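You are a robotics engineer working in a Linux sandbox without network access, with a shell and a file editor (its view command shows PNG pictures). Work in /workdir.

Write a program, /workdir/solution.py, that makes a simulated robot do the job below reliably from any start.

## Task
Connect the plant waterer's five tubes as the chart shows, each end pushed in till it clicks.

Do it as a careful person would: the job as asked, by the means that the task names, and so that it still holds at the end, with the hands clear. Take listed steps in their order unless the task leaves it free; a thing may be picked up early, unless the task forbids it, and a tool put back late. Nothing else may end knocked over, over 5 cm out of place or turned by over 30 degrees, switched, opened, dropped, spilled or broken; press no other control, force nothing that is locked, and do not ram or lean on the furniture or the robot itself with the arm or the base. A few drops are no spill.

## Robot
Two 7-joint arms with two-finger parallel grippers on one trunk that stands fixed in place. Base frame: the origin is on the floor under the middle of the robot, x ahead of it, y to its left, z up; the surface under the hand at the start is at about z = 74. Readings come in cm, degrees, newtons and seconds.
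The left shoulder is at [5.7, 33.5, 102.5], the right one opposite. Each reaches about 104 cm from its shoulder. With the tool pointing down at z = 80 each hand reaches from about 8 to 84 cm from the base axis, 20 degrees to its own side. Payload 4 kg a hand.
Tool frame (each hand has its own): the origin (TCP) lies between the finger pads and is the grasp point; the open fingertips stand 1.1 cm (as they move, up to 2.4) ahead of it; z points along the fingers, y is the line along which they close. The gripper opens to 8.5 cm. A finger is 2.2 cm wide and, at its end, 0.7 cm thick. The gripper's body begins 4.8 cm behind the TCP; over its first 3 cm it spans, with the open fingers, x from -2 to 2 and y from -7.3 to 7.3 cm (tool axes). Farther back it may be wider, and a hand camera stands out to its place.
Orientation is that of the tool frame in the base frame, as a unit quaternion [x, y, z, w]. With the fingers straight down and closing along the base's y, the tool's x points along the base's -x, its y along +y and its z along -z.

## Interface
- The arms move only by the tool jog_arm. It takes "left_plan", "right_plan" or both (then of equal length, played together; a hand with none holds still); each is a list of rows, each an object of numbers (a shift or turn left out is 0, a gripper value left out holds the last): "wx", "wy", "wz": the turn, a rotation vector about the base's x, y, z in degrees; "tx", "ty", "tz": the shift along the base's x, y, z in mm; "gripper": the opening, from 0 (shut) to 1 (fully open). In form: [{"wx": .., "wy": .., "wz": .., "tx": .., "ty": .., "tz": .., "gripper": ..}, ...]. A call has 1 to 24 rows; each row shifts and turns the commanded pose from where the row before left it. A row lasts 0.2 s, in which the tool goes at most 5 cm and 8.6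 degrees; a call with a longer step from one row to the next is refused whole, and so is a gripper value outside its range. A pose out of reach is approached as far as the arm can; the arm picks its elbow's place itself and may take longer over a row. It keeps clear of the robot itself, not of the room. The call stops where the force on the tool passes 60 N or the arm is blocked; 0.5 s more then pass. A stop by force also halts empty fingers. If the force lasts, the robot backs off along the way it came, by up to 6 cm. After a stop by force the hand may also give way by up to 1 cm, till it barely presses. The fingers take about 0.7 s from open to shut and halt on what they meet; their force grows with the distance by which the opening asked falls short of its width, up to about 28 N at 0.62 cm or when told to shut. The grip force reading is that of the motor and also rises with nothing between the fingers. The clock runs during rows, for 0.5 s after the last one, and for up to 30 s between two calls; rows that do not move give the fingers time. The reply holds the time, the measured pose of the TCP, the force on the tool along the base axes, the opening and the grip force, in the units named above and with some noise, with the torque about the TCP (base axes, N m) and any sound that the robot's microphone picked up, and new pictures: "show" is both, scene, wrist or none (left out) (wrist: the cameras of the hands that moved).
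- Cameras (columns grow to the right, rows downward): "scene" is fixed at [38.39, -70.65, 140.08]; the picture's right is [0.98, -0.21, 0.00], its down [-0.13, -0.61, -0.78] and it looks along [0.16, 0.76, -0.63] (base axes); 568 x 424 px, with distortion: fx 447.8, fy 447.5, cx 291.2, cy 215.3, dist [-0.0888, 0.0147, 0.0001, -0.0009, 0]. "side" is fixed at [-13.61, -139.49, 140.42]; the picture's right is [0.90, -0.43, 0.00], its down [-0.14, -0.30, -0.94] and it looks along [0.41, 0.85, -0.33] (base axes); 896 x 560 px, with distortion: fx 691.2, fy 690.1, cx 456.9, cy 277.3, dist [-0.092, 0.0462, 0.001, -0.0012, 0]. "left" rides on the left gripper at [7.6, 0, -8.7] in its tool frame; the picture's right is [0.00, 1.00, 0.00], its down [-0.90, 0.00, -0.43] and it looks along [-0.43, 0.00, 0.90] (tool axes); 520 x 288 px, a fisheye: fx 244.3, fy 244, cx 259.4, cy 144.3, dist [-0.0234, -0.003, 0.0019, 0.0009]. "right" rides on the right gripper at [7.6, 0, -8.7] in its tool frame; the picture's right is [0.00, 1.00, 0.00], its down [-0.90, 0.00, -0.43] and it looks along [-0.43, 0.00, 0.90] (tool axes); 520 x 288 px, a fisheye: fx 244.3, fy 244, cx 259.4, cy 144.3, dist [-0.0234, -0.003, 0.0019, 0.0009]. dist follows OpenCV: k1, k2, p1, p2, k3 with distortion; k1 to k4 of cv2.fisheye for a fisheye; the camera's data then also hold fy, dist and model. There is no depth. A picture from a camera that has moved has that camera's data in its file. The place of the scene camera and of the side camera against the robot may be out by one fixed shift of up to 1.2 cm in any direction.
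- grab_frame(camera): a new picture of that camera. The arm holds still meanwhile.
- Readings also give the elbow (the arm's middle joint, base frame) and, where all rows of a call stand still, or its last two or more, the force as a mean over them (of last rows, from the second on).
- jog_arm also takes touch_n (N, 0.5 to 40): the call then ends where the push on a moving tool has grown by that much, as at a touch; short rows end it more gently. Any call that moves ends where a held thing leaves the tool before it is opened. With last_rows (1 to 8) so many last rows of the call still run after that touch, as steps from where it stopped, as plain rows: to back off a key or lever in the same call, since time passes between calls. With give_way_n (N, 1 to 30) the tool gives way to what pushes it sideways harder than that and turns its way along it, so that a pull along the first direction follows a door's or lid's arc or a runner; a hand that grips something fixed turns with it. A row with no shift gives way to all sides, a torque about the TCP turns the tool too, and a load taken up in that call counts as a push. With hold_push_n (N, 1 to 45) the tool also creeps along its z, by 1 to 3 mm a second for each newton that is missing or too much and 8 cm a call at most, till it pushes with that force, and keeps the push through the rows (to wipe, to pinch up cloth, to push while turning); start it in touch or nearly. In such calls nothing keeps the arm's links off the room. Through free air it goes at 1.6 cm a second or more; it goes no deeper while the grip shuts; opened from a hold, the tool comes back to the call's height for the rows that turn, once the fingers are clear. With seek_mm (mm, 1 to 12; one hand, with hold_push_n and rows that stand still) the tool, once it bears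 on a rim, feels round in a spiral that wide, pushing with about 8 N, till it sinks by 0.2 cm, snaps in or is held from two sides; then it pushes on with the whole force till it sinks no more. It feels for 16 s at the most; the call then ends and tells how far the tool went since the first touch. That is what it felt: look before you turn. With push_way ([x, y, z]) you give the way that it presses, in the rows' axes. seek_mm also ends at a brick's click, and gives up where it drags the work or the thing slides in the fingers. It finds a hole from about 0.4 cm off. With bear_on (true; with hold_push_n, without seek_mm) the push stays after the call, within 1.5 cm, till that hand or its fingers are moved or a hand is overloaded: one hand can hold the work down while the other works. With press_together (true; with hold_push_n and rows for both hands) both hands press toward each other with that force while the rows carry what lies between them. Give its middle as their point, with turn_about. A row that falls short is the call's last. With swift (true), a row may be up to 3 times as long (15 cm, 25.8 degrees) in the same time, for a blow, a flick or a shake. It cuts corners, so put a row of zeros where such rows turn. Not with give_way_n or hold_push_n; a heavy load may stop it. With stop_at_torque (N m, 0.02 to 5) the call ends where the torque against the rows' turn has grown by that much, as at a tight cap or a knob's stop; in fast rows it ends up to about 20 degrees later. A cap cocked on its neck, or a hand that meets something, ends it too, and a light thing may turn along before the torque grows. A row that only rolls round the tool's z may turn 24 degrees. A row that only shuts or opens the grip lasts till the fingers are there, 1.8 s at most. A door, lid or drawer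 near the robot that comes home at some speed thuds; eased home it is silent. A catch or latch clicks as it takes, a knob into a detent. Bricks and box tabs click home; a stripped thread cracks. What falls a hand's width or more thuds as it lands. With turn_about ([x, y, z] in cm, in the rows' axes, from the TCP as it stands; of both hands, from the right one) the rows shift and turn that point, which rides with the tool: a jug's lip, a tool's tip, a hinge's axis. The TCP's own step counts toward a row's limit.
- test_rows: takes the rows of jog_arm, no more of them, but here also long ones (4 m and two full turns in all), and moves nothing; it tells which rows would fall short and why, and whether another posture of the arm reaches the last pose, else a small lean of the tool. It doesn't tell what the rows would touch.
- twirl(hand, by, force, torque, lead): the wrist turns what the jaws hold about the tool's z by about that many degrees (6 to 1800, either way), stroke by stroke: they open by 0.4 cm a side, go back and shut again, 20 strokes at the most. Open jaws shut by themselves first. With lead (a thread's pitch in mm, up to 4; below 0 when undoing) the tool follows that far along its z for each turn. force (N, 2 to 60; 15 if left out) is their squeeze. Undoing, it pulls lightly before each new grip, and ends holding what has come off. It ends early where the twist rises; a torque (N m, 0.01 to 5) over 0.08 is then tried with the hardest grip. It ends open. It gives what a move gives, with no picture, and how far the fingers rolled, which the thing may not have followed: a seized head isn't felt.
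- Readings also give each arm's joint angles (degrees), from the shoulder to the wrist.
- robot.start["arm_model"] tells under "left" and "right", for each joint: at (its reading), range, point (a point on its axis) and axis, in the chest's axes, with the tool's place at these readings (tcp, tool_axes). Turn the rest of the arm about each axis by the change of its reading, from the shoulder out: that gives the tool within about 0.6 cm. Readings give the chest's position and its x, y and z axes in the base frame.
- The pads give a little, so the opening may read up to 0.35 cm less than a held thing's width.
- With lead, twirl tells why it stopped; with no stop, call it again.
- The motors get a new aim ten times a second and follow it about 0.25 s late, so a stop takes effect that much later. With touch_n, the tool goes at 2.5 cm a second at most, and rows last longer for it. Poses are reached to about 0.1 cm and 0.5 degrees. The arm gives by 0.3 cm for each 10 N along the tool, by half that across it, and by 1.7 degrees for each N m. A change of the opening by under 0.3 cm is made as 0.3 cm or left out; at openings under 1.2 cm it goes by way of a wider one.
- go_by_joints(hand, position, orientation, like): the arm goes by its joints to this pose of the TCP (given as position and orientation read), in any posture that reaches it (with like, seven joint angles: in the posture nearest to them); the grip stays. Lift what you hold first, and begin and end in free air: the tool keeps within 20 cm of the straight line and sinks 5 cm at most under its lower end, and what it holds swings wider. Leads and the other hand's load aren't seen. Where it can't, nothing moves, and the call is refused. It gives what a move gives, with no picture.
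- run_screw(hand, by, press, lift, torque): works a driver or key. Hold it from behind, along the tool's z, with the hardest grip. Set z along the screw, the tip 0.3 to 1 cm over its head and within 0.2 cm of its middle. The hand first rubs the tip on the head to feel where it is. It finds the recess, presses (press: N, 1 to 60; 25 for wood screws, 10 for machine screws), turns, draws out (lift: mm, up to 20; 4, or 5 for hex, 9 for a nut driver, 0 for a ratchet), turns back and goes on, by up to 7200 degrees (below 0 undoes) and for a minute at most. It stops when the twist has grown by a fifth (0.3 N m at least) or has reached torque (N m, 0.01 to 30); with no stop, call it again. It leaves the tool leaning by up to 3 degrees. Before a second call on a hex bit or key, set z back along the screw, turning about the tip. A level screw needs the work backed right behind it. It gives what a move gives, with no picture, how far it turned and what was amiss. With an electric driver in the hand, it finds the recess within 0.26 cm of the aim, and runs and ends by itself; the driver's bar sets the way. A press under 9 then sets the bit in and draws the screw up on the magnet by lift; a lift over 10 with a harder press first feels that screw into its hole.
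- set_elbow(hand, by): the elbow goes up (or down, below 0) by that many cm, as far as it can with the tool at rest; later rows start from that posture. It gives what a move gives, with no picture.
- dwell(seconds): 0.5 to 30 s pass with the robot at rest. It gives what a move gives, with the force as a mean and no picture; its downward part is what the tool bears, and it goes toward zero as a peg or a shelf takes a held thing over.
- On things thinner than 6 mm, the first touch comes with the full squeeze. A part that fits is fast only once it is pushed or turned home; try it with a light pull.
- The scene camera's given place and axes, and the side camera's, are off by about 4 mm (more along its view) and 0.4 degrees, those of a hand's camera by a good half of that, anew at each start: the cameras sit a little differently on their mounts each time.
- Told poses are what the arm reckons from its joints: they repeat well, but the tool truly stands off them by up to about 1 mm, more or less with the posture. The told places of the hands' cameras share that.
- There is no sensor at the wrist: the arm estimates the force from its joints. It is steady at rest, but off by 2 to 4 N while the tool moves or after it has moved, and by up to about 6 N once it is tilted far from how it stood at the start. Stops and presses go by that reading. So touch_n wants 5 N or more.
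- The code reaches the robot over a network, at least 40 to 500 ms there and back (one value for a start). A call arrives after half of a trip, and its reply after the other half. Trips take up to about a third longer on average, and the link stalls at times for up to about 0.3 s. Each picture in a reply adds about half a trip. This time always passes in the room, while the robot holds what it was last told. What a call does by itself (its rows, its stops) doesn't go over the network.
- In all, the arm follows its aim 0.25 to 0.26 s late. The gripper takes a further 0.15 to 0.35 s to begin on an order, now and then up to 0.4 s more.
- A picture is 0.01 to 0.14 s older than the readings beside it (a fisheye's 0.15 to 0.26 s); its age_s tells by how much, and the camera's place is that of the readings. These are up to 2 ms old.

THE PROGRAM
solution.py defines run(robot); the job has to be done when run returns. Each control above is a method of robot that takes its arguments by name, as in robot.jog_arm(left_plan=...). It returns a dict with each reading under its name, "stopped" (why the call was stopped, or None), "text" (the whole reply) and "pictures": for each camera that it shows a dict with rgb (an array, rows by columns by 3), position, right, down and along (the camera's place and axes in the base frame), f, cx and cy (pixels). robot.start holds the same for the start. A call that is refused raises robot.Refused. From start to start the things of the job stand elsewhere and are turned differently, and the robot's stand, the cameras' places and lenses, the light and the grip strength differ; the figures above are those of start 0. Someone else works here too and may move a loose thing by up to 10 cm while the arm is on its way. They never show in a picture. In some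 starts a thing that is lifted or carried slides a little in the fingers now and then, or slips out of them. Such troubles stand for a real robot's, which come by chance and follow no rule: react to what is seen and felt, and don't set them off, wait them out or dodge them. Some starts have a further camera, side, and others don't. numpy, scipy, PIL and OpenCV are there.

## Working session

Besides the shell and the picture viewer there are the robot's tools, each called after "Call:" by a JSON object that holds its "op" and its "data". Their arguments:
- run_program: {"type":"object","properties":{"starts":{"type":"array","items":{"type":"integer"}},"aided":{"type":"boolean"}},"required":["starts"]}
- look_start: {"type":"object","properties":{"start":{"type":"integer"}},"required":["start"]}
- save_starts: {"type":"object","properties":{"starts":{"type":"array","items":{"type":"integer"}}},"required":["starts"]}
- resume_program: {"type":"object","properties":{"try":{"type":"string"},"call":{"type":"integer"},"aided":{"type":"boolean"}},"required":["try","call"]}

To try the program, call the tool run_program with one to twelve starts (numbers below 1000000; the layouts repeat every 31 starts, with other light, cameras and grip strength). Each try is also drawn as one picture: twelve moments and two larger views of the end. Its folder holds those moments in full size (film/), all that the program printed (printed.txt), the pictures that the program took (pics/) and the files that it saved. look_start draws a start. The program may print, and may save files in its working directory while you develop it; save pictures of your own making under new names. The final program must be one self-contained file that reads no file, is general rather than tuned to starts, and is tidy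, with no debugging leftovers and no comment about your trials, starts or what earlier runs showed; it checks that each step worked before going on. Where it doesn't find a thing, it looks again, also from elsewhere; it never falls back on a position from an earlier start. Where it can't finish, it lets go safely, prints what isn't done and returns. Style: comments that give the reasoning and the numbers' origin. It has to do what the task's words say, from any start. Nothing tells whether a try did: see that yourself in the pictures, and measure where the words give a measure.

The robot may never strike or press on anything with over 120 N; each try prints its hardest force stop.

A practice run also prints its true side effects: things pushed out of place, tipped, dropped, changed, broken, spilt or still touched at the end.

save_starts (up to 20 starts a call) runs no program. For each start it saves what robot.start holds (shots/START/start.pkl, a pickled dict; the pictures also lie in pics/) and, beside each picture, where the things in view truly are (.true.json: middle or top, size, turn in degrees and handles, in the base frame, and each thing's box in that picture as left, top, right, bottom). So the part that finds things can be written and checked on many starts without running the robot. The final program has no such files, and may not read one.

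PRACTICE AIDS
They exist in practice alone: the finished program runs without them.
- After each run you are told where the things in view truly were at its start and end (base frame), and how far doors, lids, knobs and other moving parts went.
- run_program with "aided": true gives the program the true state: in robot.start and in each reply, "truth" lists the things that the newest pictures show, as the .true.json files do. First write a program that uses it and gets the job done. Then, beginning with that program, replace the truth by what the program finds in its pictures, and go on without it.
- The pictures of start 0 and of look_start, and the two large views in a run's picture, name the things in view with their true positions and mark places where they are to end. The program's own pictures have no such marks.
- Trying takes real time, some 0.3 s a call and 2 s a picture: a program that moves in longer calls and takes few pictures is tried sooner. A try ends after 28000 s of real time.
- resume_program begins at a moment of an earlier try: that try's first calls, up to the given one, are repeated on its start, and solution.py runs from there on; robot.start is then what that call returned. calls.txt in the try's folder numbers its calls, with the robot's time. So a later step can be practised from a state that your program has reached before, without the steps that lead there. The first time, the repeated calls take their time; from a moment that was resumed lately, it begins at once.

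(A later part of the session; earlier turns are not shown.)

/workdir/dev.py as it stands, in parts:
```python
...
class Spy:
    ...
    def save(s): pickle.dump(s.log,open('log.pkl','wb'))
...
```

```bash
cd /workdir && cat src/c_motion.py
```

```text
# ---------------------------------------------------------------------------- moving

DOWN = np.diag([-1.0, 1.0, -1.0])   # fingers down, camera toward the robot
ELBOW_OUT = 13.0    # with the elbows this far outward the arms keep apart, and no upper arm is upright


def tool_axes(camera_azimuth, tilt=0.0, lean_azimuth=None):
    """The hand with its camera toward one azimuth, leaning by tilt toward that or another one."""
    lean = camera_azimuth if lean_azimuth is None else lean_azimuth
    return turn(heading(lean + 90), tilt) @ turn(Z, camera_azimuth - 180) @ DOWN


def lean_and_spin(axes):
    """Splits an orientation into a lean (a level rotation vector) and the camera's azimuth."""
    up = -axes[:, 2]
    lean = unit(np.cross(Z, up)) * np.arccos(np.clip(up[2], -1, 1))
    return lean, azimuth_of(Rotation.from_rotvec(-lean).apply(axes[:, 0]))


def finger_bodies(opening):
    """Corners of boxes that hold the fingers and their links, in the tool's frame."""
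    tip, half = 2.4 - 1.3 * (opening / FULL_OPENING) ** 2, opening / 2
    # Each end of a box: its z, its half width along x, and from where to where it spans y.
    finger = ((tip, 1.15, half, half + 0.8), (tip - 3.8, 1.4, half, half + 1.5))
    links = ((tip - 3.8, 1.9, half, half + 3.3), (-8.0, 3.0, min(half, 1.0), 7.5))
    return [np.array([[x * width, sign * y, z] for z, width, *span in body for x in (-1, 1) for y in span])
            for body in (finger, links) for sign in (1, -1)]


def finger_points(pose, opening):
    """Points that fill those boxes for a hand at this pose, mostly under 1 cm apart."""
    points = np.moveaxis(np.reshape(finger_bodies(opening), (4, 2, 2, 2, 3)), 0, 3)
    for _ in range(3):
        points = np.linspace(*points, 7, axis=2)
    return pose[0] + points.reshape(-1, 3) @ pose[1].T


class Leg:
    """A stretch of a hand's way: straight, with lean and spin changing evenly."""

    def __init__(self, start, end, extra_spin=0):
        self.start, self.end = start, end
        self.lean, self.spin = lean_and_spin(start[1])
        lean, spin = lean_and_spin(end[1])
        self.more_lean, self.more_spin = lean - self.lean, wrap(spin - self.spin) + extra_spin
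        self.length = dist(start[0], end[0])
        # Lean and spin add up unevenly, so the angle is reckoned at the fastest rate on the way.
        steps = Rotation.from_matrix([self.pose(share)[1] for share in np.linspace(0, 1, 9)])
        self.angle = 8 * np.degrees((steps[1:] * steps[:-1].inv()).magnitude().max())

    def pose(self, share):
        lean = Rotation.from_rotvec(self.lean + share * self.more_lean).as_matrix()
        return (self.start[0] + share * (self.end[0] - self.start[0]),
                lean @ tool_axes(self.spin + share * self.more_spin))

    def rows(self, shares):
        poses = [self.pose(s) for s in shares]
        steps = [np.r_[10 * (b[0] - a[0]), Rotation.from_matrix(b[1] @ a[1].T).as_rotvec(degrees=True)]
                 for a, b in zip(poses, poses[1:])]
        return [dict(zip(("tx", "ty", "tz", "wx", "wy", "wz"), map(float, s))) for s in steps]


class Arm:
    """One arm: its last readings, and a model of how its joints will move."""

    def __init__(self, name, start):
        self.name, self.side = name, 1 if name == "left" else -1
        model = start["arm_model"][name]
        chest, origin = np.array(start["chest axes"]).T, np.array(start["chest position"])
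        self.zero, self.limit = np.array(model["at"]), np.array(model["range"])
        self.points = np.array(model["point"]) @ chest.T + origin
        self.hinges = unit(np.array(model["axis"]) @ chest.T)
        self.tool = chest @ model["tcp"] + origin, chest @ np.array(model["tool_axes"]).T
        self.read(start)
        self.grey = None            # the table's colour to its camera
        self.mount = np.zeros(3)    # how far that camera sits off its told place
        self.held = None            # the plug between its fingers, in the tool's frame
        self.ready = False          # whether that grip is fit to push the plug home

    def read(self, reply):
        self.place = np.array(reply[self.name + "_position"], float)
        self.axes = Rotation.from_quat(reply[self.name + "_orientation"]).as_matrix()
        self.joints = np.array(reply[self.name + "_joint angles"], float)
        self.force = np.array(reply.get(self.name + "_mean force", reply[self.name + "_contact_force"]))
        self.opening = reply[self.name + "_width"]

    @property
    def pose(self):
        return self.place, self.axes

    def forward(self, joints):
        """The tool's place and axes, and each joint's point and axis."""
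        turns = Rotation.from_rotvec(self.hinges * np.radians(joints - self.zero)[:, None]).as_matrix()
        axes, shift, points, hinges = np.eye(3), np.zeros(3), [], []
        for point, hinge, own in zip(self.points, self.hinges, turns):
            points.append(axes @ point + shift)
            hinges.append(axes @ hinge)
            shift, axes = shift + axes @ (point - own @ point), axes @ own
        return axes @ self.tool[0] + shift, axes @ self.tool[1], np.array(points), np.array(hinges)

    def follow(self, leg):
        """The joints after a leg, and the strain on it: how far the tool misses (cm) and a
        twentieth of the degrees by which joints want to pass their stops.

        Like the robot, it takes the least joint motion and holds a joint at its stop.
        """
        count, joints, worst, excess = int(max(leg.length / 4, leg.angle / 10)) + 1, self.joints, 0.0, 0.0
        for k in range(1, count + 1):
            goal, goal_axes = leg.pose(k / count)
            for attempt in range(4):
                place, axes, points, hinges = self.forward(joints)
                miss = np.r_[(goal - place) / 20, Rotation.from_matrix(goal_axes @ axes.T).as_rotvec()]
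                if attempt == 3 or np.linalg.norm(miss) < 0.003:
                    break
                slopes = np.r_[np.cross(hinges, place - points).T / 20, hinges.T]
                for _ in range(2):
                    step = np.degrees(slopes.T @ np.linalg.solve(slopes @ slopes.T + 1e-3 * np.eye(6), miss))
                    moved = np.clip(joints + step, self.limit[:, 0] + 1, self.limit[:, 1] - 1)
                    excess += abs(joints + step - moved).sum()
                    slopes = slopes * (moved == joints + step)
                joints = moved
            worst = max(worst, 20 * np.linalg.norm(miss), (14 - joints[1]) / 5)
        return joints, worst + excess / 20

    def leg_to(self, pose, may_unwind=True):
        """The leg to a pose. The last joint can't pass its stop, so the hand may have to spin
        the long way round."""
        leg = Leg(self.pose, pose)
        if may_unwind:
            strain = self.follow(leg)[1]
            if strain > 0.8:
                other = Leg(self.pose, pose, -360 * np.sign(leg.more_spin))
                if self.follow(other)[1] + 0.5 < strain:
                    return other
        return leg

    def elbow_out(self, joints):
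        """How far the elbow stands to the arm's own side of the upright plane through shoulder
        and wrist."""
        points = self.forward(joints)[2]
        return self.side * (points[3] - points[1]) @ unit(np.cross(Z, points[5] - points[1]))

    def posture(self, pose):
        """Joints for a pose with the elbow up and outward."""
        def misses(joints):
            place, axes = self.forward(joints)[:2]
            return np.r_[place - pose[0], 20 * Rotation.from_matrix(axes @ pose[1].T).as_rotvec(),
                         0.05 * (self.elbow_out(joints) - ELBOW_OUT)]

        bounds = self.limit[:, 0] + 4, self.limit[:, 1] - 4
        bounds[0][[1, 5]] = 10      # shoulder and wrist bend one way only
        fits = [least_squares(misses, [0, 35, -30, 85, 10, 70, last], bounds=bounds, max_nfev=40)
                for last in (-120, 0, 120)]
        return min(fits, key=lambda fit: fit.cost + 1e-7 * np.sum(fit.x[:3] ** 2)).x

    def reaches(self, pose):
        return dist(self.forward(self.posture(pose))[0], pose[0]) < 0.3

    def to_room(self, plug):
        return Plug(self.place + self.axes @ plug.place, self.axes @ plug.axis, plug.score)

    def to_tool(self, plug):
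        return Plug((plug.place - self.place) @ self.axes, plug.axis @ self.axes, plug.score)


class Mishap(Exception):
    """A step didn't work out; the text says how."""


class Rig:
    """The robot with both arms and their cameras."""

    def __init__(self, robot):
        self.robot = robot
        self.clicks = 0
        self.arms = self.left, self.right = Arm("left", robot.start), Arm("right", robot.start)

    def other(self, arm):
        return self.right if arm is self.left else self.left

    def call(self, control, **arguments):
        reply = getattr(self.robot, control)(**arguments)
        for arm in self.arms:
            arm.read(reply)
        self.clicks += any(line.startswith("heard") and ("snap" in line or "click" in line)
                           for line in reply["text"].splitlines())
        return reply

    def jog(self, plans, **options):
        """Plays rows, and checks that the hands which moved still have their plugs. A barrel reads
        1.33 to 1.41 cm between the pads. A plug that has clicked needs no more holding."""
        clicks = self.clicks
        reply = self.call("jog_arm", **{arm.name + "_plan": rows for arm, rows in plans.items()}, **options)
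        for arm in plans:
            if arm.held and self.clicks == clicks and not 1.2 < arm.opening < 1.6:
                arm.held = None
                raise Mishap(f"the {arm.name} hand has no hold of the plug")
        return reply

    def move(self, goals, speed=4.5, opening=None, may_unwind=False, must_arrive=True, **options):
        """Takes hands to poses together. speed is in cm a row; the first and last rows are shorter."""
        legs = {arm: arm.leg_to(pose, may_unwind) for arm, pose in goals.items()}
        # The robot takes 8.6 degrees a row at most.
        need = max(max(leg.length / speed, leg.angle / min(8.2, 3 * speed)) for leg in legs.values())
        sizes = np.r_[0.5, np.ones(max(int(np.ceil(need - 1)), 0)), 0.5]
        shares = np.r_[0, np.cumsum(sizes) / sizes.sum()]
        plans = {arm: leg.rows(shares) for arm, leg in legs.items()}
        for arm, width in (opening or {}).items():
            plans[arm][0]["gripper"] = width / FULL_OPENING
        for k in range(0, len(sizes), 24):
            reply = self.jog({arm: rows[k:k + 24] for arm, rows in plans.items()}, **options)
            if reply["stopped"]:
                break
        for arm, (place, axes) in goals.items():
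            if must_arrive and (dist(arm.place, place) > 0.6 or angle_between(arm.axes[:, 0], axes[:, 0]) > 3):
                raise Mishap(f"the {arm.name} hand " + ("met something" if reply["stopped"] else "fell short"))

    def feel(self, arm, pose, speed=2.0, **options):
        """A move among things, which ends at a light touch. The force reading wanders by 4 N."""
        self.move({arm: pose}, speed, touch_n=10, **options)

    def travel(self, arm, pose, opening=None):
        """Takes an empty hand through free air, and mends the arm's posture if that has drifted."""
        joints, strain = arm.follow(arm.leg_to(pose))
        if strain > 0.8 or abs(arm.elbow_out(joints) - ELBOW_OUT) > 5:
            try:
                self.call("go_by_joints", hand=arm.name, position=pose[0].tolist(),
                          orientation=Rotation.from_matrix(pose[1]).as_quat().tolist(),
                          like=arm.posture(pose).tolist())
            except self.robot.Refused:
                pass                # the rows below then take it there in its present posture
        self.move({arm: pose}, 3 if arm.held else 4.5, {arm: opening} if opening else None, may_unwind=True)

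    def grip(self, arm, plug):
        """Shuts the fingers on a plug, which is given in the tool's frame."""
        arm.held = plug
        self.jog({arm: [{"gripper": 0.0}]})

    def let_go(self, arm, opening):
        arm.held = None
        self.jog({arm: [{"gripper": opening / FULL_OPENING}]})

    def bare_look(self, arm):
        time.sleep(0.35)            # a picture is up to 0.26 s old, and the arm follows 0.25 s late
        return View(self.robot.grab_frame(camera=arm.name)["pictures"][arm.name], arm.grey, arm.axes @ arm.mount)

    def look(self, arm):
        view = self.bare_look(arm)
        for corners in finger_bodies(arm.opening):
            view.hide(arm.place + corners @ arm.axes.T)
        return view
```

```bash
cd /workdir && cat > mont.py <<'E'
import sys,glob
from PIL import Image, ImageDraw
run,out=sys.argv[1],sys.argv[2]; ids=sys.argv[3:]
cols=3 if len(ids)>4 else 2
sc=1 if len(ids)>4 else 1.5
w,h=int(520*sc),int(288*sc)
M=Image.new('RGB',(cols*w,-(-len(ids)//cols)*h))
for k,i in enumerate(ids):
    f=glob.glob(f'runs/{run}/pics/{i}_*.png')[0]
    im=Image.open(f).convert('RGB').resize((w,h),Image.LANCZOS); ImageDraw.Draw(im).text((5,5),f.split('/')[-1],fill='yellow')
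    M.paste(im,(k%cols*w,k//cols*h))
M.save(out)
E
python3 mont.py 047_start496196 /tmp/m1.png 272 276 278 282 294 324 351 356 358 365 374 381; python3 mont.py 047_start496196 /tmp/m2.png 383 388 396 415 418 421 429 445 449 456 474 481
```

```text
(no output)
```

View /tmp/m1.png

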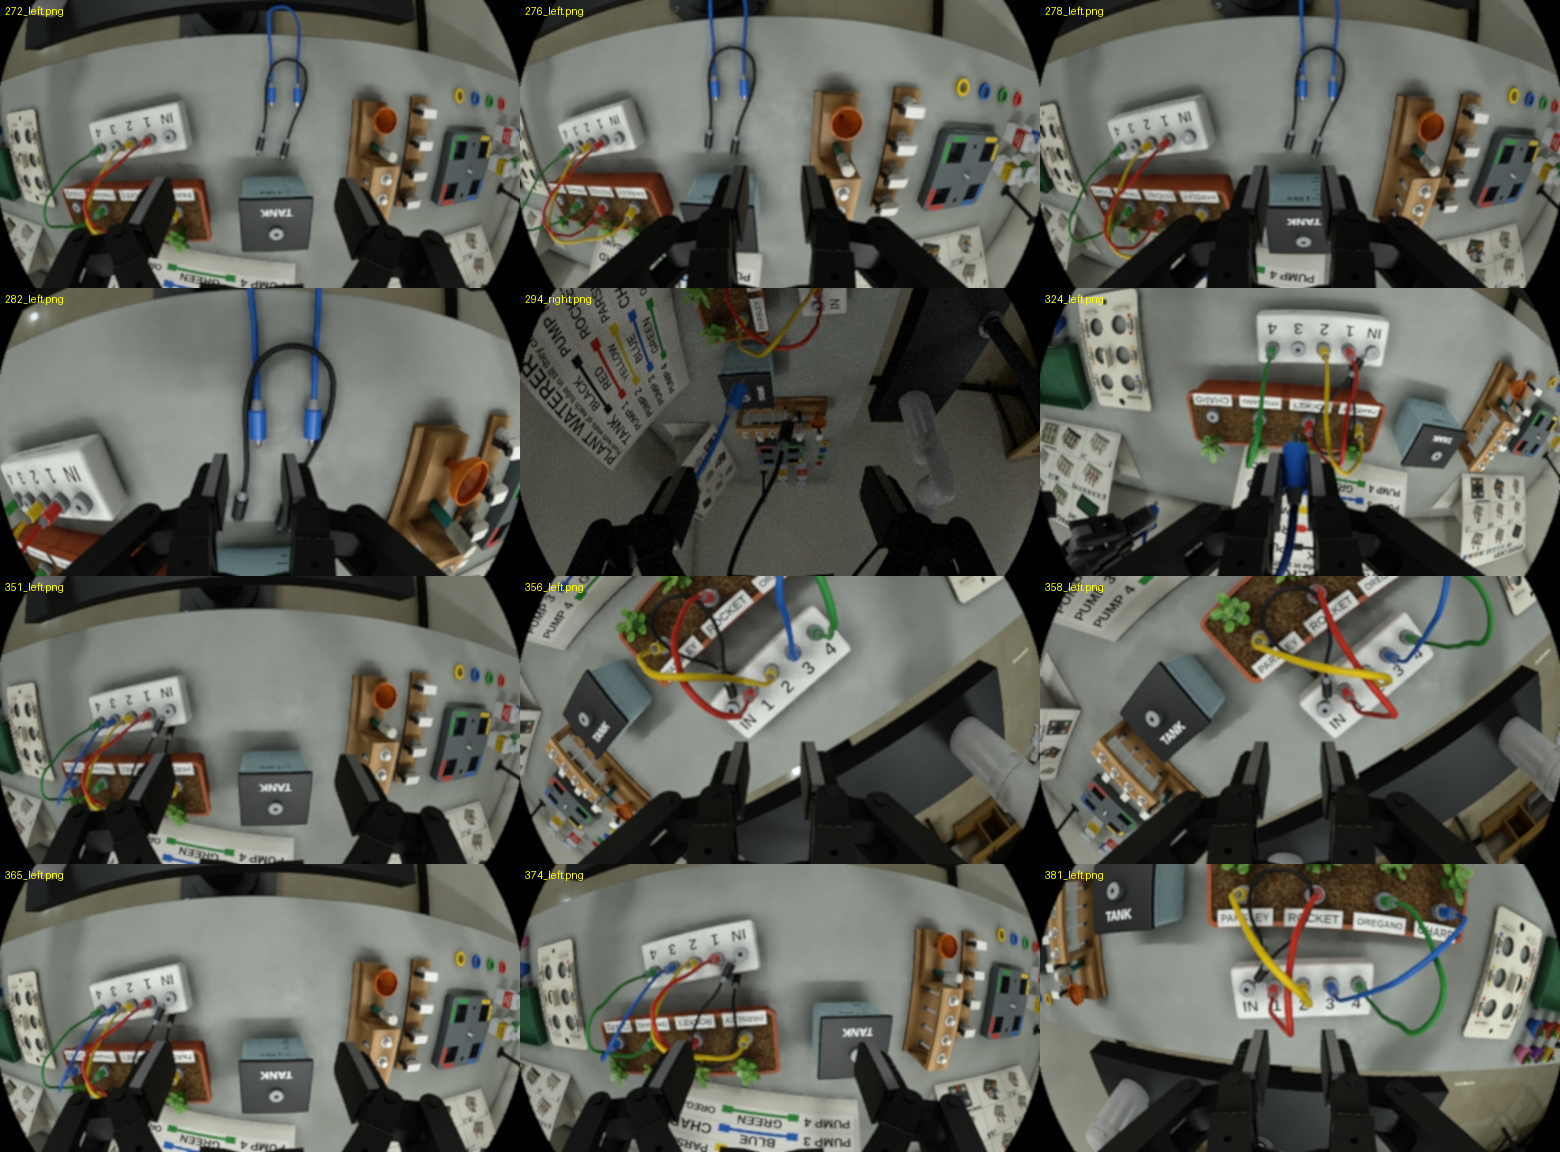

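```bash
cd /workdir && cat src/b_vision.py; ls; ls runs/047_start496196/pics | head -8
```

```text
# ---------------------------------------------------------------------------- seeing

class View:
    """One picture of a hand's fisheye camera, balanced so that the table is (1, 1, 1)."""

    def __init__(self, picture, grey=None, shift=0.0):
        self.eye = np.array(picture["position"], float) + shift
        self.axes = np.array([picture[k] for k in ("right", "down", "along")], float)
        self.focal = np.array([picture["f"], picture["fy"]], float)
        self.middle = np.array([picture["cx"], picture["cy"]], float)
        self.lens = np.array(picture["dist"], float)
        self.rgb = picture["rgb"].astype(np.float32)
        # The lens's round rim cuts off the corners, about 255 px from the middle.
        rows, cols = np.indices(self.rgb.shape[:2])
        self.free = (np.hypot(cols - self.middle[0], rows - self.middle[1]) < 250).astype(np.float32)
        self.grey = self.table_colour() if grey is None else grey
        self.rgb /= self.grey.astype(np.float32)
        self.masks = {}

    def table_colour(self):
        """The table fills most of what lies before the robot, so the median is its colour."""
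        spots = grid([34, -35, TABLE], [60, 35, TABLE], 1.0).reshape(-1, 3)
        colours = self.at(self.rgb, spots[self.sees(spots)])
        return np.median(colours, axis=0) if len(colours) > 50 else np.median(self.rgb, axis=(0, 1))

    def project(self, points):
        p = (np.asarray(points, float) - self.eye) @ self.axes.T
        r = np.hypot(p[..., 0], p[..., 1]) + 1e-12
        t = np.arctan2(r, p[..., 2])
        s = t * np.polyval(np.r_[self.lens[::-1], 1], t * t) / r
        return p[..., :2] * s[..., None] * self.focal + self.middle

    def cm_per_pixel(self, point):
        return dist(point, self.eye) / self.focal[0]

    @staticmethod
    def sample(image, pixels):
        """The image's values at pixels of any shape; 0 outside of it."""
        flat = pixels.reshape(-1, 2).astype(np.float32)
        padded = np.zeros((len(flat) // 1024 + 1, 1024, 2), np.float32)
        padded.reshape(-1, 2)[:len(flat)] = np.clip(flat, -9, 9999)
        values = cv2.remap(image, padded, None, cv2.INTER_LINEAR)
        return values.reshape(-1, *image.shape[2:])[:len(flat)].reshape(pixels.shape[:-1] + image.shape[2:])

    def at(self, image, points):
        return self.sample(image, self.project(points))

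    def sees(self, points):
        return self.at(self.free, points) > 0.5

    def hide(self, corners):
        """Marks the outline of a convex body, such as a finger, as showing nothing."""
        outline = cv2.convexHull(np.clip(self.project(corners), -2000, 2000).astype(np.int32))
        cv2.fillConvexPoly(self.free, outline, 0)

    def blurred(self, image, point, cm):
        return cv2.GaussianBlur(image, (0, 0), max(cm / self.cm_per_pixel(point), 0.5))

    def mask(self, colour):
        """How far each pixel has this tube's colour, from 0 to 1."""
        if colour not in self.masks:
            rgb = cv2.GaussianBlur(self.rgb, (0, 0), 0.7)
            # The added 0.06 keeps the grain of dark pixels from passing for colour.
            tint = (rgb + 0.06) / (rgb + 0.06).sum(-1, keepdims=True) - 1 / 3
            depth = np.linalg.norm(tint, axis=-1) + 1e-6
            if colour == "black":
                # A black barrel has 0.2 to 0.5 of the table's brightness.
                mask = ramp(rgb.max(-1), 0.72, 0.48) * ramp(depth, 0.11, 0.06)
            else:
                hue = np.array(HUES[colour]) - 1 / 3
                off = np.degrees(np.arccos(np.clip(tint @ unit(hue) / depth, -1, 1)))
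                # The trough's terracotta is only some 13 degrees of hue from the red.
                near, far = (7, 15) if colour == "red" else (14, 26)
                mask = ramp(depth / np.linalg.norm(hue), 0.22, 0.55) * ramp(off, far, near)
            self.masks[colour] = (mask * self.free).astype(np.float32)
        return self.masks[colour]

    def disc(self, point, cm):
        size = int(cm / self.cm_per_pixel(point)) | 1
        return cv2.getStructuringElement(cv2.MORPH_ELLIPSE, (size, size))

    def solid(self, colour, point):
        """The mask with glints filled in; on a barrel they are stripes up to 0.6 cm wide."""
        return cv2.morphologyEx(self.mask(colour), cv2.MORPH_CLOSE, self.disc(point, 0.8))

    def strength(self, colour):
        """Like mask, but linear in the pixels' values, so that blur doesn't shift its edges. For
        black it levels off above mid grey, or the chart's print would outweigh the plug before it."""
        if colour == "black":
            return -np.tanh(self.rgb.mean(-1) / 0.6)
        return (self.rgb @ unit(np.array(HUES[colour]) - 1 / 3)).astype(np.float32)

    def contrast(self, colour):
        """Falls by 1 or more from a tube to what is behind it. For black that is a ratio of 1.6
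        in brightness, which also tells it from the tank's dark lid."""
        if colour == "black":
            return -2.1 * np.log(cv2.GaussianBlur(self.rgb, (0, 0), 0.7).max(-1) + 0.05)
        return 1.4 * self.mask(colour)

    def edges(self, image, points, outward, reach, signed):
        """Looks for an edge across each point, up to reach pixels either way.

        Gives the edges' pixels, their normals and their steepness. With signed, only an edge
        counts at which the image falls outward.
        """
        pixels = self.project(points)
        across = unit(np.cross(outward, points - self.eye))
        along = self.project(points + 0.1 * across) - pixels
        normal = unit(along[:, ::-1] * [1, -1])
        normal *= np.sign((normal * (self.project(points + 0.1 * outward) - pixels)).sum(1))[:, None]
        steps = np.arange(-reach - 1, reach + 1.01, 0.25)
        spots = (pixels[:, None, None] + steps[:, None, None] * normal[:, None, None]
                 + np.array([-1, 0, 1])[:, None] * along[:, None, None])
        slope = -4 * ndimage.gaussian_filter1d(self.sample(image, spots).mean(2), 3, axis=1, order=1)
        slope = np.maximum(slope, 0) if signed else np.linalg.norm(slope, axis=-1)
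        peaks = (slope[:, 1:-1] >= slope[:, :-2]) & (slope[:, 1:-1] > slope[:, 2:])
        rating = slope[:, 1:-1] * peaks * np.exp(-(steps[1:-1] / reach) ** 2) * (abs(steps[1:-1]) <= reach)
        k, i = rating.argmax(1) + 1, np.arange(len(points))
        before, top, after = slope[i, k - 1], slope[i, k], slope[i, k + 1]
        shift = steps[k] + 0.125 * np.clip((after - before) / (2 * top - before - after + 1e-9), -1, 1)
        shown = (self.sample(self.free, spots[:, [0, -1], 1]).min(1) > 0.5) & (rating.max(1) > 0)
        return pixels + shift[:, None] * normal, normal, top * shown


def fit_outline(views, images, outline, guess, prior, signed, reaches, blur=0.3):
    """Moves a model till its outline lies on the edges of all views.

    outline(view, parameters) gives points and their outward directions; prior(parameters) gives
    further residuals. blur is by how many pixels the outline may well look swollen or shrunk.
    Returns the parameters and the share of the outline that met an edge.
    """
    x = np.append(guess, 0.0)       # the last one is the swelling
    for reach in reaches:
        found = [v.edges(im, *outline(v, x[:-1]), reach, signed) for v, im in zip(views, images)]
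        steep = np.concatenate([f[2] for f in found])
        weight = np.minimum(steep / max(np.percentile(steep, 60), 0.02), 1)

        def misses(y):
            return np.concatenate([((v.project(outline(v, y[:-1])[0]) - pixels) * normal).sum(1) + y[-1]
                                   for v, (pixels, normal, _) in zip(views, found)])

        for _ in range(2):          # edges are good to about 0.5 px; strays lose their weight
            trust = weight / np.sqrt(1 + (misses(x) / (0.35 * reach)) ** 2) / 0.5
            x = least_squares(lambda y: np.r_[misses(y) * trust, prior(y[:-1]), y[-1] / blur], x,
                              diff_step=1e-5, max_nfev=8).x
    return x[:-1], float(np.mean((abs(misses(x)) < 1.0) & (weight > 0.3)))


class Plug:
    """A plug's place and axis, and how well it matched."""

    def __init__(self, place, axis, score=0.0):
        self.place, self.axis, self.score = np.array(place, float), unit(axis), score

    @property
    def tip(self):
        return self.place + (BARREL_HALF + SPIGOT) * self.axis


def plug_outline(view, place, axis):
    """Points on the edges between a barrel's colour and the rest, and their outward directions."""
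    side = unit(np.cross(axis, place - view.eye))
    near = np.cross(axis, side)
    near *= np.sign(near @ (view.eye - place))
    points, outward = [], []
    flanks = [(s, BARREL_R) for s in (-1.0, -0.6, -0.2, 0.2, 0.6, 1.0)]
    # The tube leaves the cone straight, and the longer base makes the axis more exact.
    flanks += [(s, TUBE_R) for s in (-2.4, -2.8, -3.2, -3.6)]
    for s, r in flanks:
        for sign in (1, -1):
            points.append(place + s * axis + sign * r * side)
            outward.append(sign * side)
    # An end that faces away shows its rim's near half. On an end that faces the camera the
    # colour ends at the far half of the rim, and at the near half of the cone's foot.
    for end in (1, -1):
        middle = place + end * RIM * axis
        facing = end * axis @ (view.eye - middle) > 0
        if not facing:
            arcs = [(BARREL_R, 1, t) for t in (-0.5, -0.35, -0.15, 0.15, 0.35, 0.5)]
        elif end == 1:
            arcs = [(BARREL_R, -1, t) for t in (-0.55, -0.48, -0.4, 0.4, 0.48, 0.55)]
        else:
            arcs = [(CONE_R, 1, t) for t in (-0.3, -0.2, -0.07, 0.07, 0.2, 0.3)]
        for r, half, t in arcs:
            points.append(middle + t * side + half * np.sqrt(r * r - t * t) * near)
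            outward.append(end * axis)
    return np.array(points), np.array(outward)


def plug_scores(view, colour, places, axes):
    """How like a plug each place looks with each axis; about 1 for a clean one, 0 for none."""
    ray = unit(places - view.eye)[:, None]
    cos = (ray * axes).sum(-1, keepdims=True)
    along, sin = unit(axes - cos * ray), np.sqrt(1 - cos ** 2)
    # Where the barrel's colour ends in the picture, ahead and behind, and where the tube's begins.
    front = BARREL_HALF * sin + 0.8 * BARREL_R * abs(cos)
    back = -BARREL_HALF * sin + CONE_R * cos
    tube = -(BARREL_HALF + CONE) * sin - 0.3
    pixels = view.project(places)[:, None]
    slopes = np.stack([view.project(places + 0.1 * e) - pixels[:, 0] for e in (X, Y, Z)], 1) * 10
    along, side = along @ slopes, np.cross(ray, along) @ slopes
    mask, contrast = view.solid(colour, places.mean(0)), view.contrast(colour)

    def at(image, s, t):
        return view.sample(image, pixels + s * along + t * side)

    # Each pair is a spot on the plug or its tube and one just off it.
    pairs = [((k * sin, 0.45 * t), (k * sin, 0.98 * t)) for k in (-0.9, 0, 0.9) for t in (1, -1)]
    pairs += [((front - 0.35, 0.3 * t), (front + 0.35, 0.5 * t)) for t in (1, -1)]
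    pairs += [((back + 0.35, 0.2 * t), (back - 0.35, 0.2 * t)) for t in (1, -1)]
    pairs += [((tube - k, 0), (tube - k, 0.6 * t)) for k in (0.1, 1.0) for t in (1, -1)]
    edges = np.mean([np.clip(at(contrast, *on) - at(contrast, *off), -1, 1) for on, off in pairs], axis=0)
    inside = np.mean([at(mask, k * sin, 0) for k in (-0.5, 0.2, 0.9)], axis=0)
    return edges - 0.5 * (1 - inside)


def refine_plug(views, colour, plug, keep_height=False, blur=0.3):
    """Fits a plug to the edges. The given one may be off by some 0.6 cm and 0.3 rad."""
    slack = [0.6, 0.6, 0.03 if keep_height else 0.6]

    def outline(view, x):
        return plug_outline(view, x[:3], unit(x[3:]))

    def prior(x):
        return np.r_[(x[:3] - plug.place) / slack, (x[3:] - plug.axis) / 0.3]

    first = max(2.5, 0.3 / views[0].cm_per_pixel(plug.place))
    x, share = fit_outline(views, [v.strength(colour) for v in views], outline,
                           np.r_[plug.place, plug.axis], prior, True, (first, 2.5, 1.8), blur)
    return Plug(x[:3], x[3:], share)


def find_plugs(views, colour, places, axes, most=2):
    """The plugs of this colour among the places and axes on offer, the likeliest first."""
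    places = places.reshape(-1, 3)
    middle = places.mean(0)
    # Blurred by half a barrel's radius, a barrel stays over 0.6 and a tube falls under it.
    thick, broad = (np.array([v.at(v.blurred(v.solid(colour, middle), middle, cm), places) for v in views])
                    for cm in (0.35, 1.5))
    rating = np.where(thick.min(0) > 0.5, (thick - broad).mean(0), 0)
    places, rating, best = places[rating > 0.1], rating[rating > 0.1], []
    # Only the best places are scored, blob by blob, so that a large dark thing can't hog them all.
    while rating.any() and len(best) < 30:
        blob = np.flatnonzero((np.linalg.norm(places - places[rating.argmax()], axis=1) < 1.0) & (rating > 0))
        best.append(places[blob[np.argsort(-rating[blob])[:50]]])
        rating[blob] = 0
    if not best:
        return []
    places = np.concatenate(best)
    scores = np.mean([plug_scores(v, colour, places, axes) for v in views], axis=0)
    plugs = []
    while len(plugs) < most and scores.max() > 0.42:
        i, k = np.unravel_index(scores.argmax(), scores.shape)
        plugs.append(Plug(places[i], axes[k], float(scores[i, k])))
        # Another plug may touch this one, but can't overlap it in the picture.
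        off, side = places - places[i], unit(np.cross(axes[k], places[i] - views[0].eye))
        scores[(abs(off @ axes[k]) < 2.4) & (abs(off @ side) < 1.25)] = 0
    return plugs


def shows(view, colour, plug):
    """Whether the plug's colour is where its barrel should be."""
    side = unit(np.cross(plug.axis, plug.place - view.eye))
    spots = np.array([plug.place + s * plug.axis + t * side for s in (-0.7, 0, 0.7) for t in (-0.3, 0, 0.3)])
    return view.at(view.solid(colour, plug.place), spots).mean() > 0.5


def slide_of(views, colour, plugs):
    """How far a held plug sits ahead of where it is reckoned to be, going by the front rim of its
    barrel. plugs gives the reckoned plug for each view."""
    slides, falls = np.arange(-1.2, 1.21, 0.05), 0
    for view, plug in zip(views, plugs):
        side = unit(np.cross(plug.axis, plug.place - view.eye))
        rim = plug.place + RIM * plug.axis + 0.55 * np.cross(plug.axis, side) + np.outer(slides, plug.axis)
        barrel = view.at(view.solid(colour, plug.place), rim - 0.4 * plug.axis)
        for t in (-0.4, 0.4):
            on, off = (view.at(view.contrast(colour), rim + t * side + s * plug.axis) for s in (-0.12, 0.12))
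            falls = falls + np.clip(on - off, -1, 1) * barrel
    return float(np.average(slides, weights=np.maximum(falls - 0.7 * falls.max(), 0) + 1e-9))


def tail_score(view, colour, plug):
    """How clearly a thin line runs on from a plug's cone, followed for 8 cm; about 1 for a tube.
    Leaves and other things of a plug's colour and size have none."""
    step = 0.5 / view.cm_per_pixel(plug.place)
    spot, beyond = view.project(plug.place - np.outer([2.2, 3.2], plug.axis))
    angle, contrast, lines = azimuth_of(beyond - spot), view.contrast(colour), []
    for _ in range(16):
        angles = angle + np.arange(-20, 21, 4)
        ways = np.array([heading(a)[:2] for a in angles]) * step
        spots = spot + np.array([1, 2])[:, None, None] * ways
        beside = [view.sample(contrast, spots + 1.3 * sign * ways[:, ::-1] * [1, -1]) for sign in (1, -1)]
        line = np.minimum(view.sample(contrast, spots) - np.maximum(*beside), 1.2).mean(0)
        best = np.argmax(line - 0.004 * abs(angles - angle))    # straight on under a crossing tube
        spot, angle = spots[0, best], angles[best]
        lines.append(np.clip(line[best], 0, 1))
    return float(np.mean(lines))


def lies_under(view, colour, others, spots):
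    """How clearly another tube crosses over this one: its colour shows in a gap of this one's line."""
    def thin(name):
        """Only lines count, so that the dark floor isn't taken for the black tube."""
        return view.mask(name) * ramp(view.blurred(view.mask(name), spots.mean(0), 1.2), 0.62, 0.45)

    if not others:
        return 0.0
    own = thin(colour)
    cover = np.max([view.at(thin(name), spots) for name in others], axis=0) * (1 - view.at(own, spots))
    spots, cover = spots[cover > 0.4], cover[cover > 0.4]
    if not len(spots):
        return 0.0
    ways = np.array([heading(a) for a in range(0, 180, 6)])
    # Half the gap is 0.5 cm at a square crossing, and more at a shallow one or under a plug.
    lines = [np.min([view.at(own, spots[:, None] + sign * (gap + step) * ways)
                     for sign in (1, -1) for step in (0, 0.4, 0.8)], axis=0).max(1) for gap in (0.5, 0.9, 1.4)]
    return float(np.minimum(np.max(lines, axis=0), cover).max())


def crowding(view, middle):
    """A picture of how thickly things of the tubes' colours lie about a point: about 0.95 on a
    barrel and 0.6 on a tube."""
    return view.blurred(np.max([view.solid(name, middle) for name in (*HUES, "black")], axis=0), middle, 0.3)


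def clutter(view, points, parts):
    """How far each point may lie in some thing other than the parts, from 0 to 1. A point that is
    seen against bare table is in free air."""
    rgb = cv2.GaussianBlur(view.rgb, (0, 0), 1.0)
    light = rgb.mean(-1)
    things = ((np.ptp(rgb, axis=-1) > 0.3 * (light + 0.1)) | (light > 1.4) | (light < 0.4)).astype(np.float32)
    middle = points.reshape(-1, 3).mean(0)
    things = cv2.morphologyEx(things, cv2.MORPH_OPEN, view.disc(np.r_[middle[:2], TABLE], 2.2))     # wider than a plug
    bare = view.at(view.blurred((1 - things) * view.free, middle, 0.7), points)
    # What lies behind a point doesn't count if it is one of the parts, or the floor beyond the
    # table's edge.
    ground = view.eye + (points - view.eye) * ((TABLE - view.eye[2]) / (points[..., 2:] - view.eye[2]))
    rays = np.linspace(points, ground, 10)
    known = np.min([part.gap(rays).min(0) for part in parts.values()], axis=0) < 1.2
    return np.where(known | (ground[..., 0] < parts["pump"].place[0] - NEAR_EDGE + 4), 0, 1 - bare)


def pad_outline():
    """Points on the edges of the fully open pads, in the tool's frame, and the way in which the
    picture gets lighter across them. Each pad is a grey plate with a dark facing; the sizes are
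    means over many pictures."""
    y, tip, foot, half = FULL_OPENING / 2, 1.1, -2.43, 0.975
    edges = (([half, y, tip], [half, y + 0.6, tip], Z, 4), ([half, y, tip], [-half, y, tip], -Y, 6),
             ([-half, y, tip], [-half, y, foot], -Y, 8), ([half, y + 0.28, tip], [half, y + 0.28, foot], Y, 8),
             ([half, y + 0.28, foot], [half, y + 0.75, foot], Z, 3))
    points, lighter = [], []
    for start, end, way, count in edges:
        for t in np.linspace(0.2, 0.8, count):
            point = start + t * np.subtract(end, start)
            across = unit(np.cross(np.subtract(end, start), point - CAMERA))
            for mirror in ([1, 1, 1], [1, -1, 1]):
                points.append(point * mirror)
                lighter.append(across * np.sign(across @ way) * mirror)
    return np.array(points), np.array(lighter)


def find_mount(views, poses):
    """How far a hand's camera sits off its told place, in the tool's frame, going by where the
    open pads appear. The error is often 3 mm, which is too much for a grip on a plug."""
    points, lighter = pad_outline()
    images = [-np.log(view.rgb.mean(-1) + 0.15) for view in views]
    poses = dict(zip(views, poses))

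    def outline(view, shift):
        place, axes = poses[view]
        return place + (points - shift) @ axes.T, lighter @ axes.T

    shifts, scores = grid([-0.8] * 3, [0.8] * 3, 0.1).reshape(-1, 3), 0
    for view, image in zip(views, images):
        spots, ways = outline(view, shifts[:, None])
        steps = view.at(image, spots - 0.1 * ways) - view.at(image, spots + 0.1 * ways)
        scores = scores + np.clip(steps, -0.3, 0.3).mean(1)
    return fit_outline(views, images, outline, shifts[scores.argmax()], lambda x: x / 0.3, True, (3, 2, 1.5))[0]


def port_outline(_view, place):
    """Points on a port's rim and mouth, and their outward directions; they are the same in any view."""
    angles = np.radians(np.r_[np.arange(0, 360, 15), np.arange(0, 360, 30)])
    outward = np.stack([np.cos(angles), np.sin(angles), 0 * angles], -1)
    return place + outward * np.r_[[BOSS_R] * 24, [MOUTH_R] * 12][:, None], outward


def find_port(views, guess, within, slack=0.25):
    """A port's place within so many cm of the guess, and the share of its outline that shows.
    slack (cm) is how far off the guess's height may be."""
    places = grid(guess - [within, within, 0], guess + [within, within, 0], 0.07).reshape(-1, 3)
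    scores = 0
    for view in views:
        ring, outward = port_outline(view, np.zeros(3))
        # The foot of the boss and its flanks tell the top's rim from the foot's.
        toward = unit((view.eye - guess) * [1, 1, 0])
        front = np.flatnonzero(outward[:24] @ toward > 0.2)[::2]
        flanks = np.cross(Z, toward) * np.array([[1], [-1], [1], [-1]])
        ring = np.r_[ring, ring[front] - BOSS_HEIGHT * Z, BOSS_R * flanks - np.outer([0.4, 0.4, 0.8, 0.8], Z)]
        outward = np.r_[outward, outward[front], flanks]
        along = view.project(guess + ring + 0.1 * np.cross(outward, Z)) - view.project(guess + ring)
        normal = unit(along[:, ::-1] * [1, -1])
        light = view.blurred(np.sqrt(view.rgb[..., 2].copy()), guess, 0.07)
        slopes = np.dstack([cv2.Sobel(light, -1, 1, 0), cv2.Sobel(light, -1, 0, 1)]) / 8
        across = abs((view.at(slopes, places[:, None] + ring) * normal).sum(-1))
        # Steepness per cm, capped so that one strong edge can't outweigh a whole faint ring.
        scores = scores + np.minimum(across / view.cm_per_pixel(guess), 0.3).mean(1)
    coarse = places[scores.argmax()]

    def prior(x):
        return (x - coarse) / [1.0, 1.0, slack]

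    return fit_outline(views, [v.rgb for v in views], port_outline, coarse, prior, False, (2.5, 2.0, 1.5))


class Part:
    """The pump, the trough or the tank: how it looks from above, and where it stands.

    Its own axes are u (away from the robot) and v (to the left), from the middle of its ports.
    """

    def __init__(self, ports, top, face, body, shade, marks, plants=None):
        self.ports = ports          # each port's v
        self.top = top              # height of the ports' tops
        self.face = face            # height of the face they stand on
        self.body = body            # least u, greatest u and half the length along v
        self.shade = shade          # brightness of the face, and of the ports
        self.marks = marks          # patches on the face: u, v, half sizes, brightness
        self.boxes = [([body[0], -body[2], TABLE - 9], [body[1], body[2], face])] + ([plants] if plants else [])
        self.place, self.yaw = None, 0.0

    def to_room(self, points):
        return np.asarray(points, float) @ turn(Z, self.yaw).T + self.place * [1, 1, 0]

    def port(self, name):
        return self.to_room([0, self.ports[name], self.top])

    def gap(self, points):
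        """How far points are from the part; below 0 inside it."""
        own = (points - self.place * [1, 1, 0]) @ turn(Z, self.yaw)
        beyond = np.array([np.maximum(low - own, own - high) for low, high in self.boxes])
        return (np.linalg.norm(np.maximum(beyond, 0), axis=-1) + np.minimum(beyond.max(-1), 0)).min(0)

    def template(self, yaw, step):
        """The part from above, how much each spot of that counts, and the picture's half size.
        The walls hide the table beside the face, so the rim counts little."""
        u0, u1, half = self.body
        size = step * np.ceil(np.array([max(-u0, u1) + 1.5, half + 1.5, 0]) / step)
        u, v, _ = np.moveaxis(grid(-size, size, step)[:, :, 0] @ turn(Z, yaw), -1, 0)
        outside = np.maximum(np.maximum(u0 - u, u - u1), abs(v) - half)
        image = np.where(outside < 0, self.shade[0], 1.0)
        for mu, mv, du, dv, shade in self.marks:
            image[(abs(u - mu) < du) & (abs(v - mv) < dv)] = shade
        weight = np.select([outside < 0, outside < 1.5], [1, 0.25], 0)
        for pv in self.ports.values():
            image[np.hypot(u, v - pv) < BOSS_R] = self.shade[1]
            weight[np.hypot(u, v - pv) < 2 * BOSS_R] = 3
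        return cv2.GaussianBlur(image.astype(np.float32), (0, 0), 1.0), weight.astype(np.float32), size

    def match(self, views, low, high, yaws=range(-45, 46, 3)):
        """The best correlation of the template with a map of the face's plane, between two
        corners: score, place and yaw. What the fingers hide is left out."""
        step, best = 0.3, (0.0, None, 0.0)
        height = (self.top + self.face) / 2
        margin = np.array([8.7, self.body[2] + 1.8, 0])
        spots = grid([*low, height] - margin, [*high, height] + margin, step)[:, :, 0]
        for view in views:
            seen = view.sees(spots).astype(np.float32)
            image = np.minimum(view.at(view.rgb[..., 2].copy(), spots), 1.7)
            for yaw in yaws:
                template, weight, size = self.template(yaw, step)
                n, a, b, aa, bb, ab = (cv2.matchTemplate(seen * image ** p, weight * template ** q, cv2.TM_CCORR)
                                       for p, q in ((0, 0), (1, 0), (0, 1), (2, 0), (0, 2), (1, 1)))
                n = np.maximum(n, 1)
                spread = np.maximum(aa - a * a / n, 0.003 * n) * np.maximum(bb - b * b / n, 0.003 * n)
                scores = (ab - a * b / n) / np.sqrt(spread) * ramp(n / weight.sum(), 0.2, 0.85)
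                i, k = np.unravel_index(scores.argmax(), scores.shape)
                if scores[i, k] > best[0]:
                    best = (float(scores[i, k]), spots[i, k] + size, float(yaw))
        return best


def make_parts():
    """Sizes as measured in rectified close pictures; brightness is that against the table."""
    pump = dict(zip(("IN", "1", "2", "3", "4"), 3.82 * np.array([2, 1, 0, -1, -2])))
    trough = dict(zip(("PARSLEY", "ROCKET", "OREGANO", "CHARD"), 8.25 * np.array([1.5, 0.5, -0.5, -1.5])))
    return {
        "pump": Part(pump, 79.6, 78.4, (-5.3, 2.6, 10.0), (1.6, 0.9),
                     [(-3.0, v, 0.8, 0.5, 1.1) for v in pump.values()]),
        "trough": Part(trough, 81.8, 80.6, (-4.3, 6.8, 17.0), (0.25, 1.3),
                       [(-2.9, v, 1.1, 3.5, 1.4) for v in trough.values()], ([2, -15, TABLE], [6.9, 15, 85.3])),
        "tank": Part({"TANK": 0.0}, 85.2, 84.0, (-5.7, 4.6, 5.7), (0.45, 1.3), [(-3.2, 0, 0.7, 2.4, 0.9)]),
    }
__pycache__
calls.py
dev.py
e1.py
e2.py
e3.py
e4.py
e5.py
e6.py
e7.py
e8.py
f1.py
f2.py
f2all.py
f2base.py
final.py
frames.py
head.txt
kin.py
lib.py
load.py
mis.sh
mk.sh
mont.py
montage.py
old
ortho.py
pb.sh
pics
pr.sh
probe.py
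probe1.py
probe2.py
probe_all.py
probe_head.py
replay.py
rod.py
runs
seq.py
series.py
sheet.py
shots
solution.py
src
start0
t1.py
t10.py
t11.py
t12.py
t13.py
t14.py
t15.py
t16.py
t17.py
t18.py
t19.py
t2.py
t20.py
t21.py
t22.py
t23.py
t24.py
t25.py
t26.py
t27.py
t28.py
t29.py
t3.py
t30.py
t31.py
t32.py
t33.py
t34.py
t35.py
t36.py
t37.py
t38.py
t39.py
t4.py
t40.py
t41.py
t42.py
t43.py
t44.py
t45.py
t46.py
t47.py
t48.py
t49.py
t5.py
t50.py
t51.py
t52.py
t53.py
t54.py
t55.py
t56.py
t57.py
t58.py
t59.py
t6.py
t60.py
t61.py
t62.py
t63.py
t7.py
t70.py
t71.py
t72.py
t73.py
t74.py
t75.py
t76.py
t77.py
t78.py
t79.py
t8.py
t80.py
t9.py
tmp
truth.py
x1.py
x2.py
x3.py
x4.py
000_left.json
000_left.png
000_right.json
000_right.png
000_scene.json
000_scene.png
000_side.json
000_side.png
```

```bash
cd /workdir && cat src/a_base.py; cat final.py mk.sh
```

```text
import contextlib
import time

import cv2
import numpy as np
from scipy import ndimage
from scipy.optimize import least_squares
from scipy.spatial import cKDTree
from scipy.spatial.transform import Rotation

X, Y, Z = np.eye(3)
TABLE = 74.0
NEAR_EDGE = 17.0    # the table's edge is about this far before the pump's ports
FULL_OPENING = 8.5
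CAMERA = np.array([7.6, 0.0, -8.7])     # a hand's camera in its tool's frame

# A plug, measured in close pictures: a coloured barrel, a steel spigot ahead of it and a grey
# cone behind it. Its place is the barrel's middle, its axis points to the spigot.
BARREL_R, BARREL_HALF = 0.7, 1.3
SPIGOT, CONE, CONE_R = 0.8, 0.8, 0.5
RIM = 1.22      # the barrel's edges are rounded, so its rims show this far from its middle
TUBE_R = 0.25
# A port is an upright grey boss with a dark mouth. Its place is the middle of its top.
BOSS_R, BOSS_HEIGHT, MOUTH_R = 1.1, 1.2, 0.3

# Shares of red, green and blue in the tubes' colours once the table is balanced to grey.
HUES = {"red": (0.60, 0.215, 0.185), "yellow": (0.487, 0.417, 0.096),
        "blue": (0.157, 0.29, 0.553), "green": (0.235, 0.50, 0.265)}


def unit(v):
    v = np.asarray(v, float)
    return v / np.maximum(np.linalg.norm(v, axis=-1, keepdims=True), 1e-9)


def dist(a, b):
    return float(np.linalg.norm(np.asarray(a) - b))


def turn(axis, degrees):
    return Rotation.from_rotvec(unit(axis) * np.radians(degrees)).as_matrix()


def heading(azimuth):
    """The level unit vector at this azimuth (0 ahead, 90 to the robot's left)."""
    return np.array([np.cos(np.radians(azimuth)), np.sin(np.radians(azimuth)), 0.0])


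def azimuth_of(v):
    return float(np.degrees(np.arctan2(v[1], v[0])))


def angle_between(a, b):
    return float(np.degrees(np.arccos(np.clip(unit(a) @ unit(b), -1, 1))))


def wrap(degrees):
    return (degrees + 180) % 360 - 180


def ramp(x, low, high):
    """0 at low, 1 at high and straight in between; high may be the smaller one."""
    return np.clip((x - low) / (high - low), 0, 1)


def grid(low, high, step):
    """Points that fill a box, as an array of shape (nx, ny, nz, 3)."""
    steps = np.broadcast_to(step, 3)
    axes = [np.arange(a, b + 1e-6, s) for a, b, s in zip(low, high, steps)]
    return np.stack(np.meshgrid(*axes, indexing="ij"), -1)


def directions(middle, spread, step):
    """Unit vectors about step degrees apart that lie within spread degrees of middle."""
    count = int(41253 / step ** 2)                   # a sphere has 41253 square degrees
    k = np.arange(count) + 0.5
    z, a = 1 - 2 * k / count, k * np.pi * (3 - 5 ** 0.5)
    v = np.stack([np.sqrt(1 - z * z) * np.cos(a), np.sqrt(1 - z * z) * np.sin(a), z], -1)
    return v[v @ unit(middle) >= np.cos(np.radians(spread))]
import glob,re,ast
src=open('head.txt').read()+''.join(open(f).read() for f in sorted(glob.glob('src/*.py')))
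src=''.join(l for l in src.splitlines(True) if not re.match(r'\s*dbg\(',l))
assert 'dbg' not in src and 'true_' not in src and 'SPY' not in src
tree=ast.parse(src)
open('solution.py','w').write(src)
# unused names
import collections
for fn in ast.walk(tree):
    if isinstance(fn,ast.FunctionDef):
        st={n.id for n in ast.walk(fn) if isinstance(n,ast.Name) and isinstance(n.ctx,ast.Store)}|{a.arg for a in fn.args.args}
        ld={n.id for n in ast.walk(fn) if isinstance(n,ast.Name) and isinstance(n.ctx,ast.Load)}
        if st-ld-{'_','self'}: print('unused in',fn.name,st-ld-{'_','self'})
words=collections.Counter(re.findall(r'\w+',src))
for n in ast.walk(tree):
    if isinstance(n,(ast.FunctionDef,ast.ClassDef)) and words[n.name]<2 and not n.name.startswith('__'): print('unused def',n.name)
for n in tree.body:
    if isinstance(n,ast.Assign):
        for t in ast.walk(n.targets[0]):
            if isinstance(t,ast.Name) and words[t.id]<2: print('unused const',t.id)
for i,l in enumerate(src.splitlines(),1):
    if len(l)>120: print('long',i,len(l))
print(len(src.splitlines()),'lines')
#!/bin/bash
cat src/*.py dev.py "$@" > solution.py; python3 -m py_compile solution.py
```

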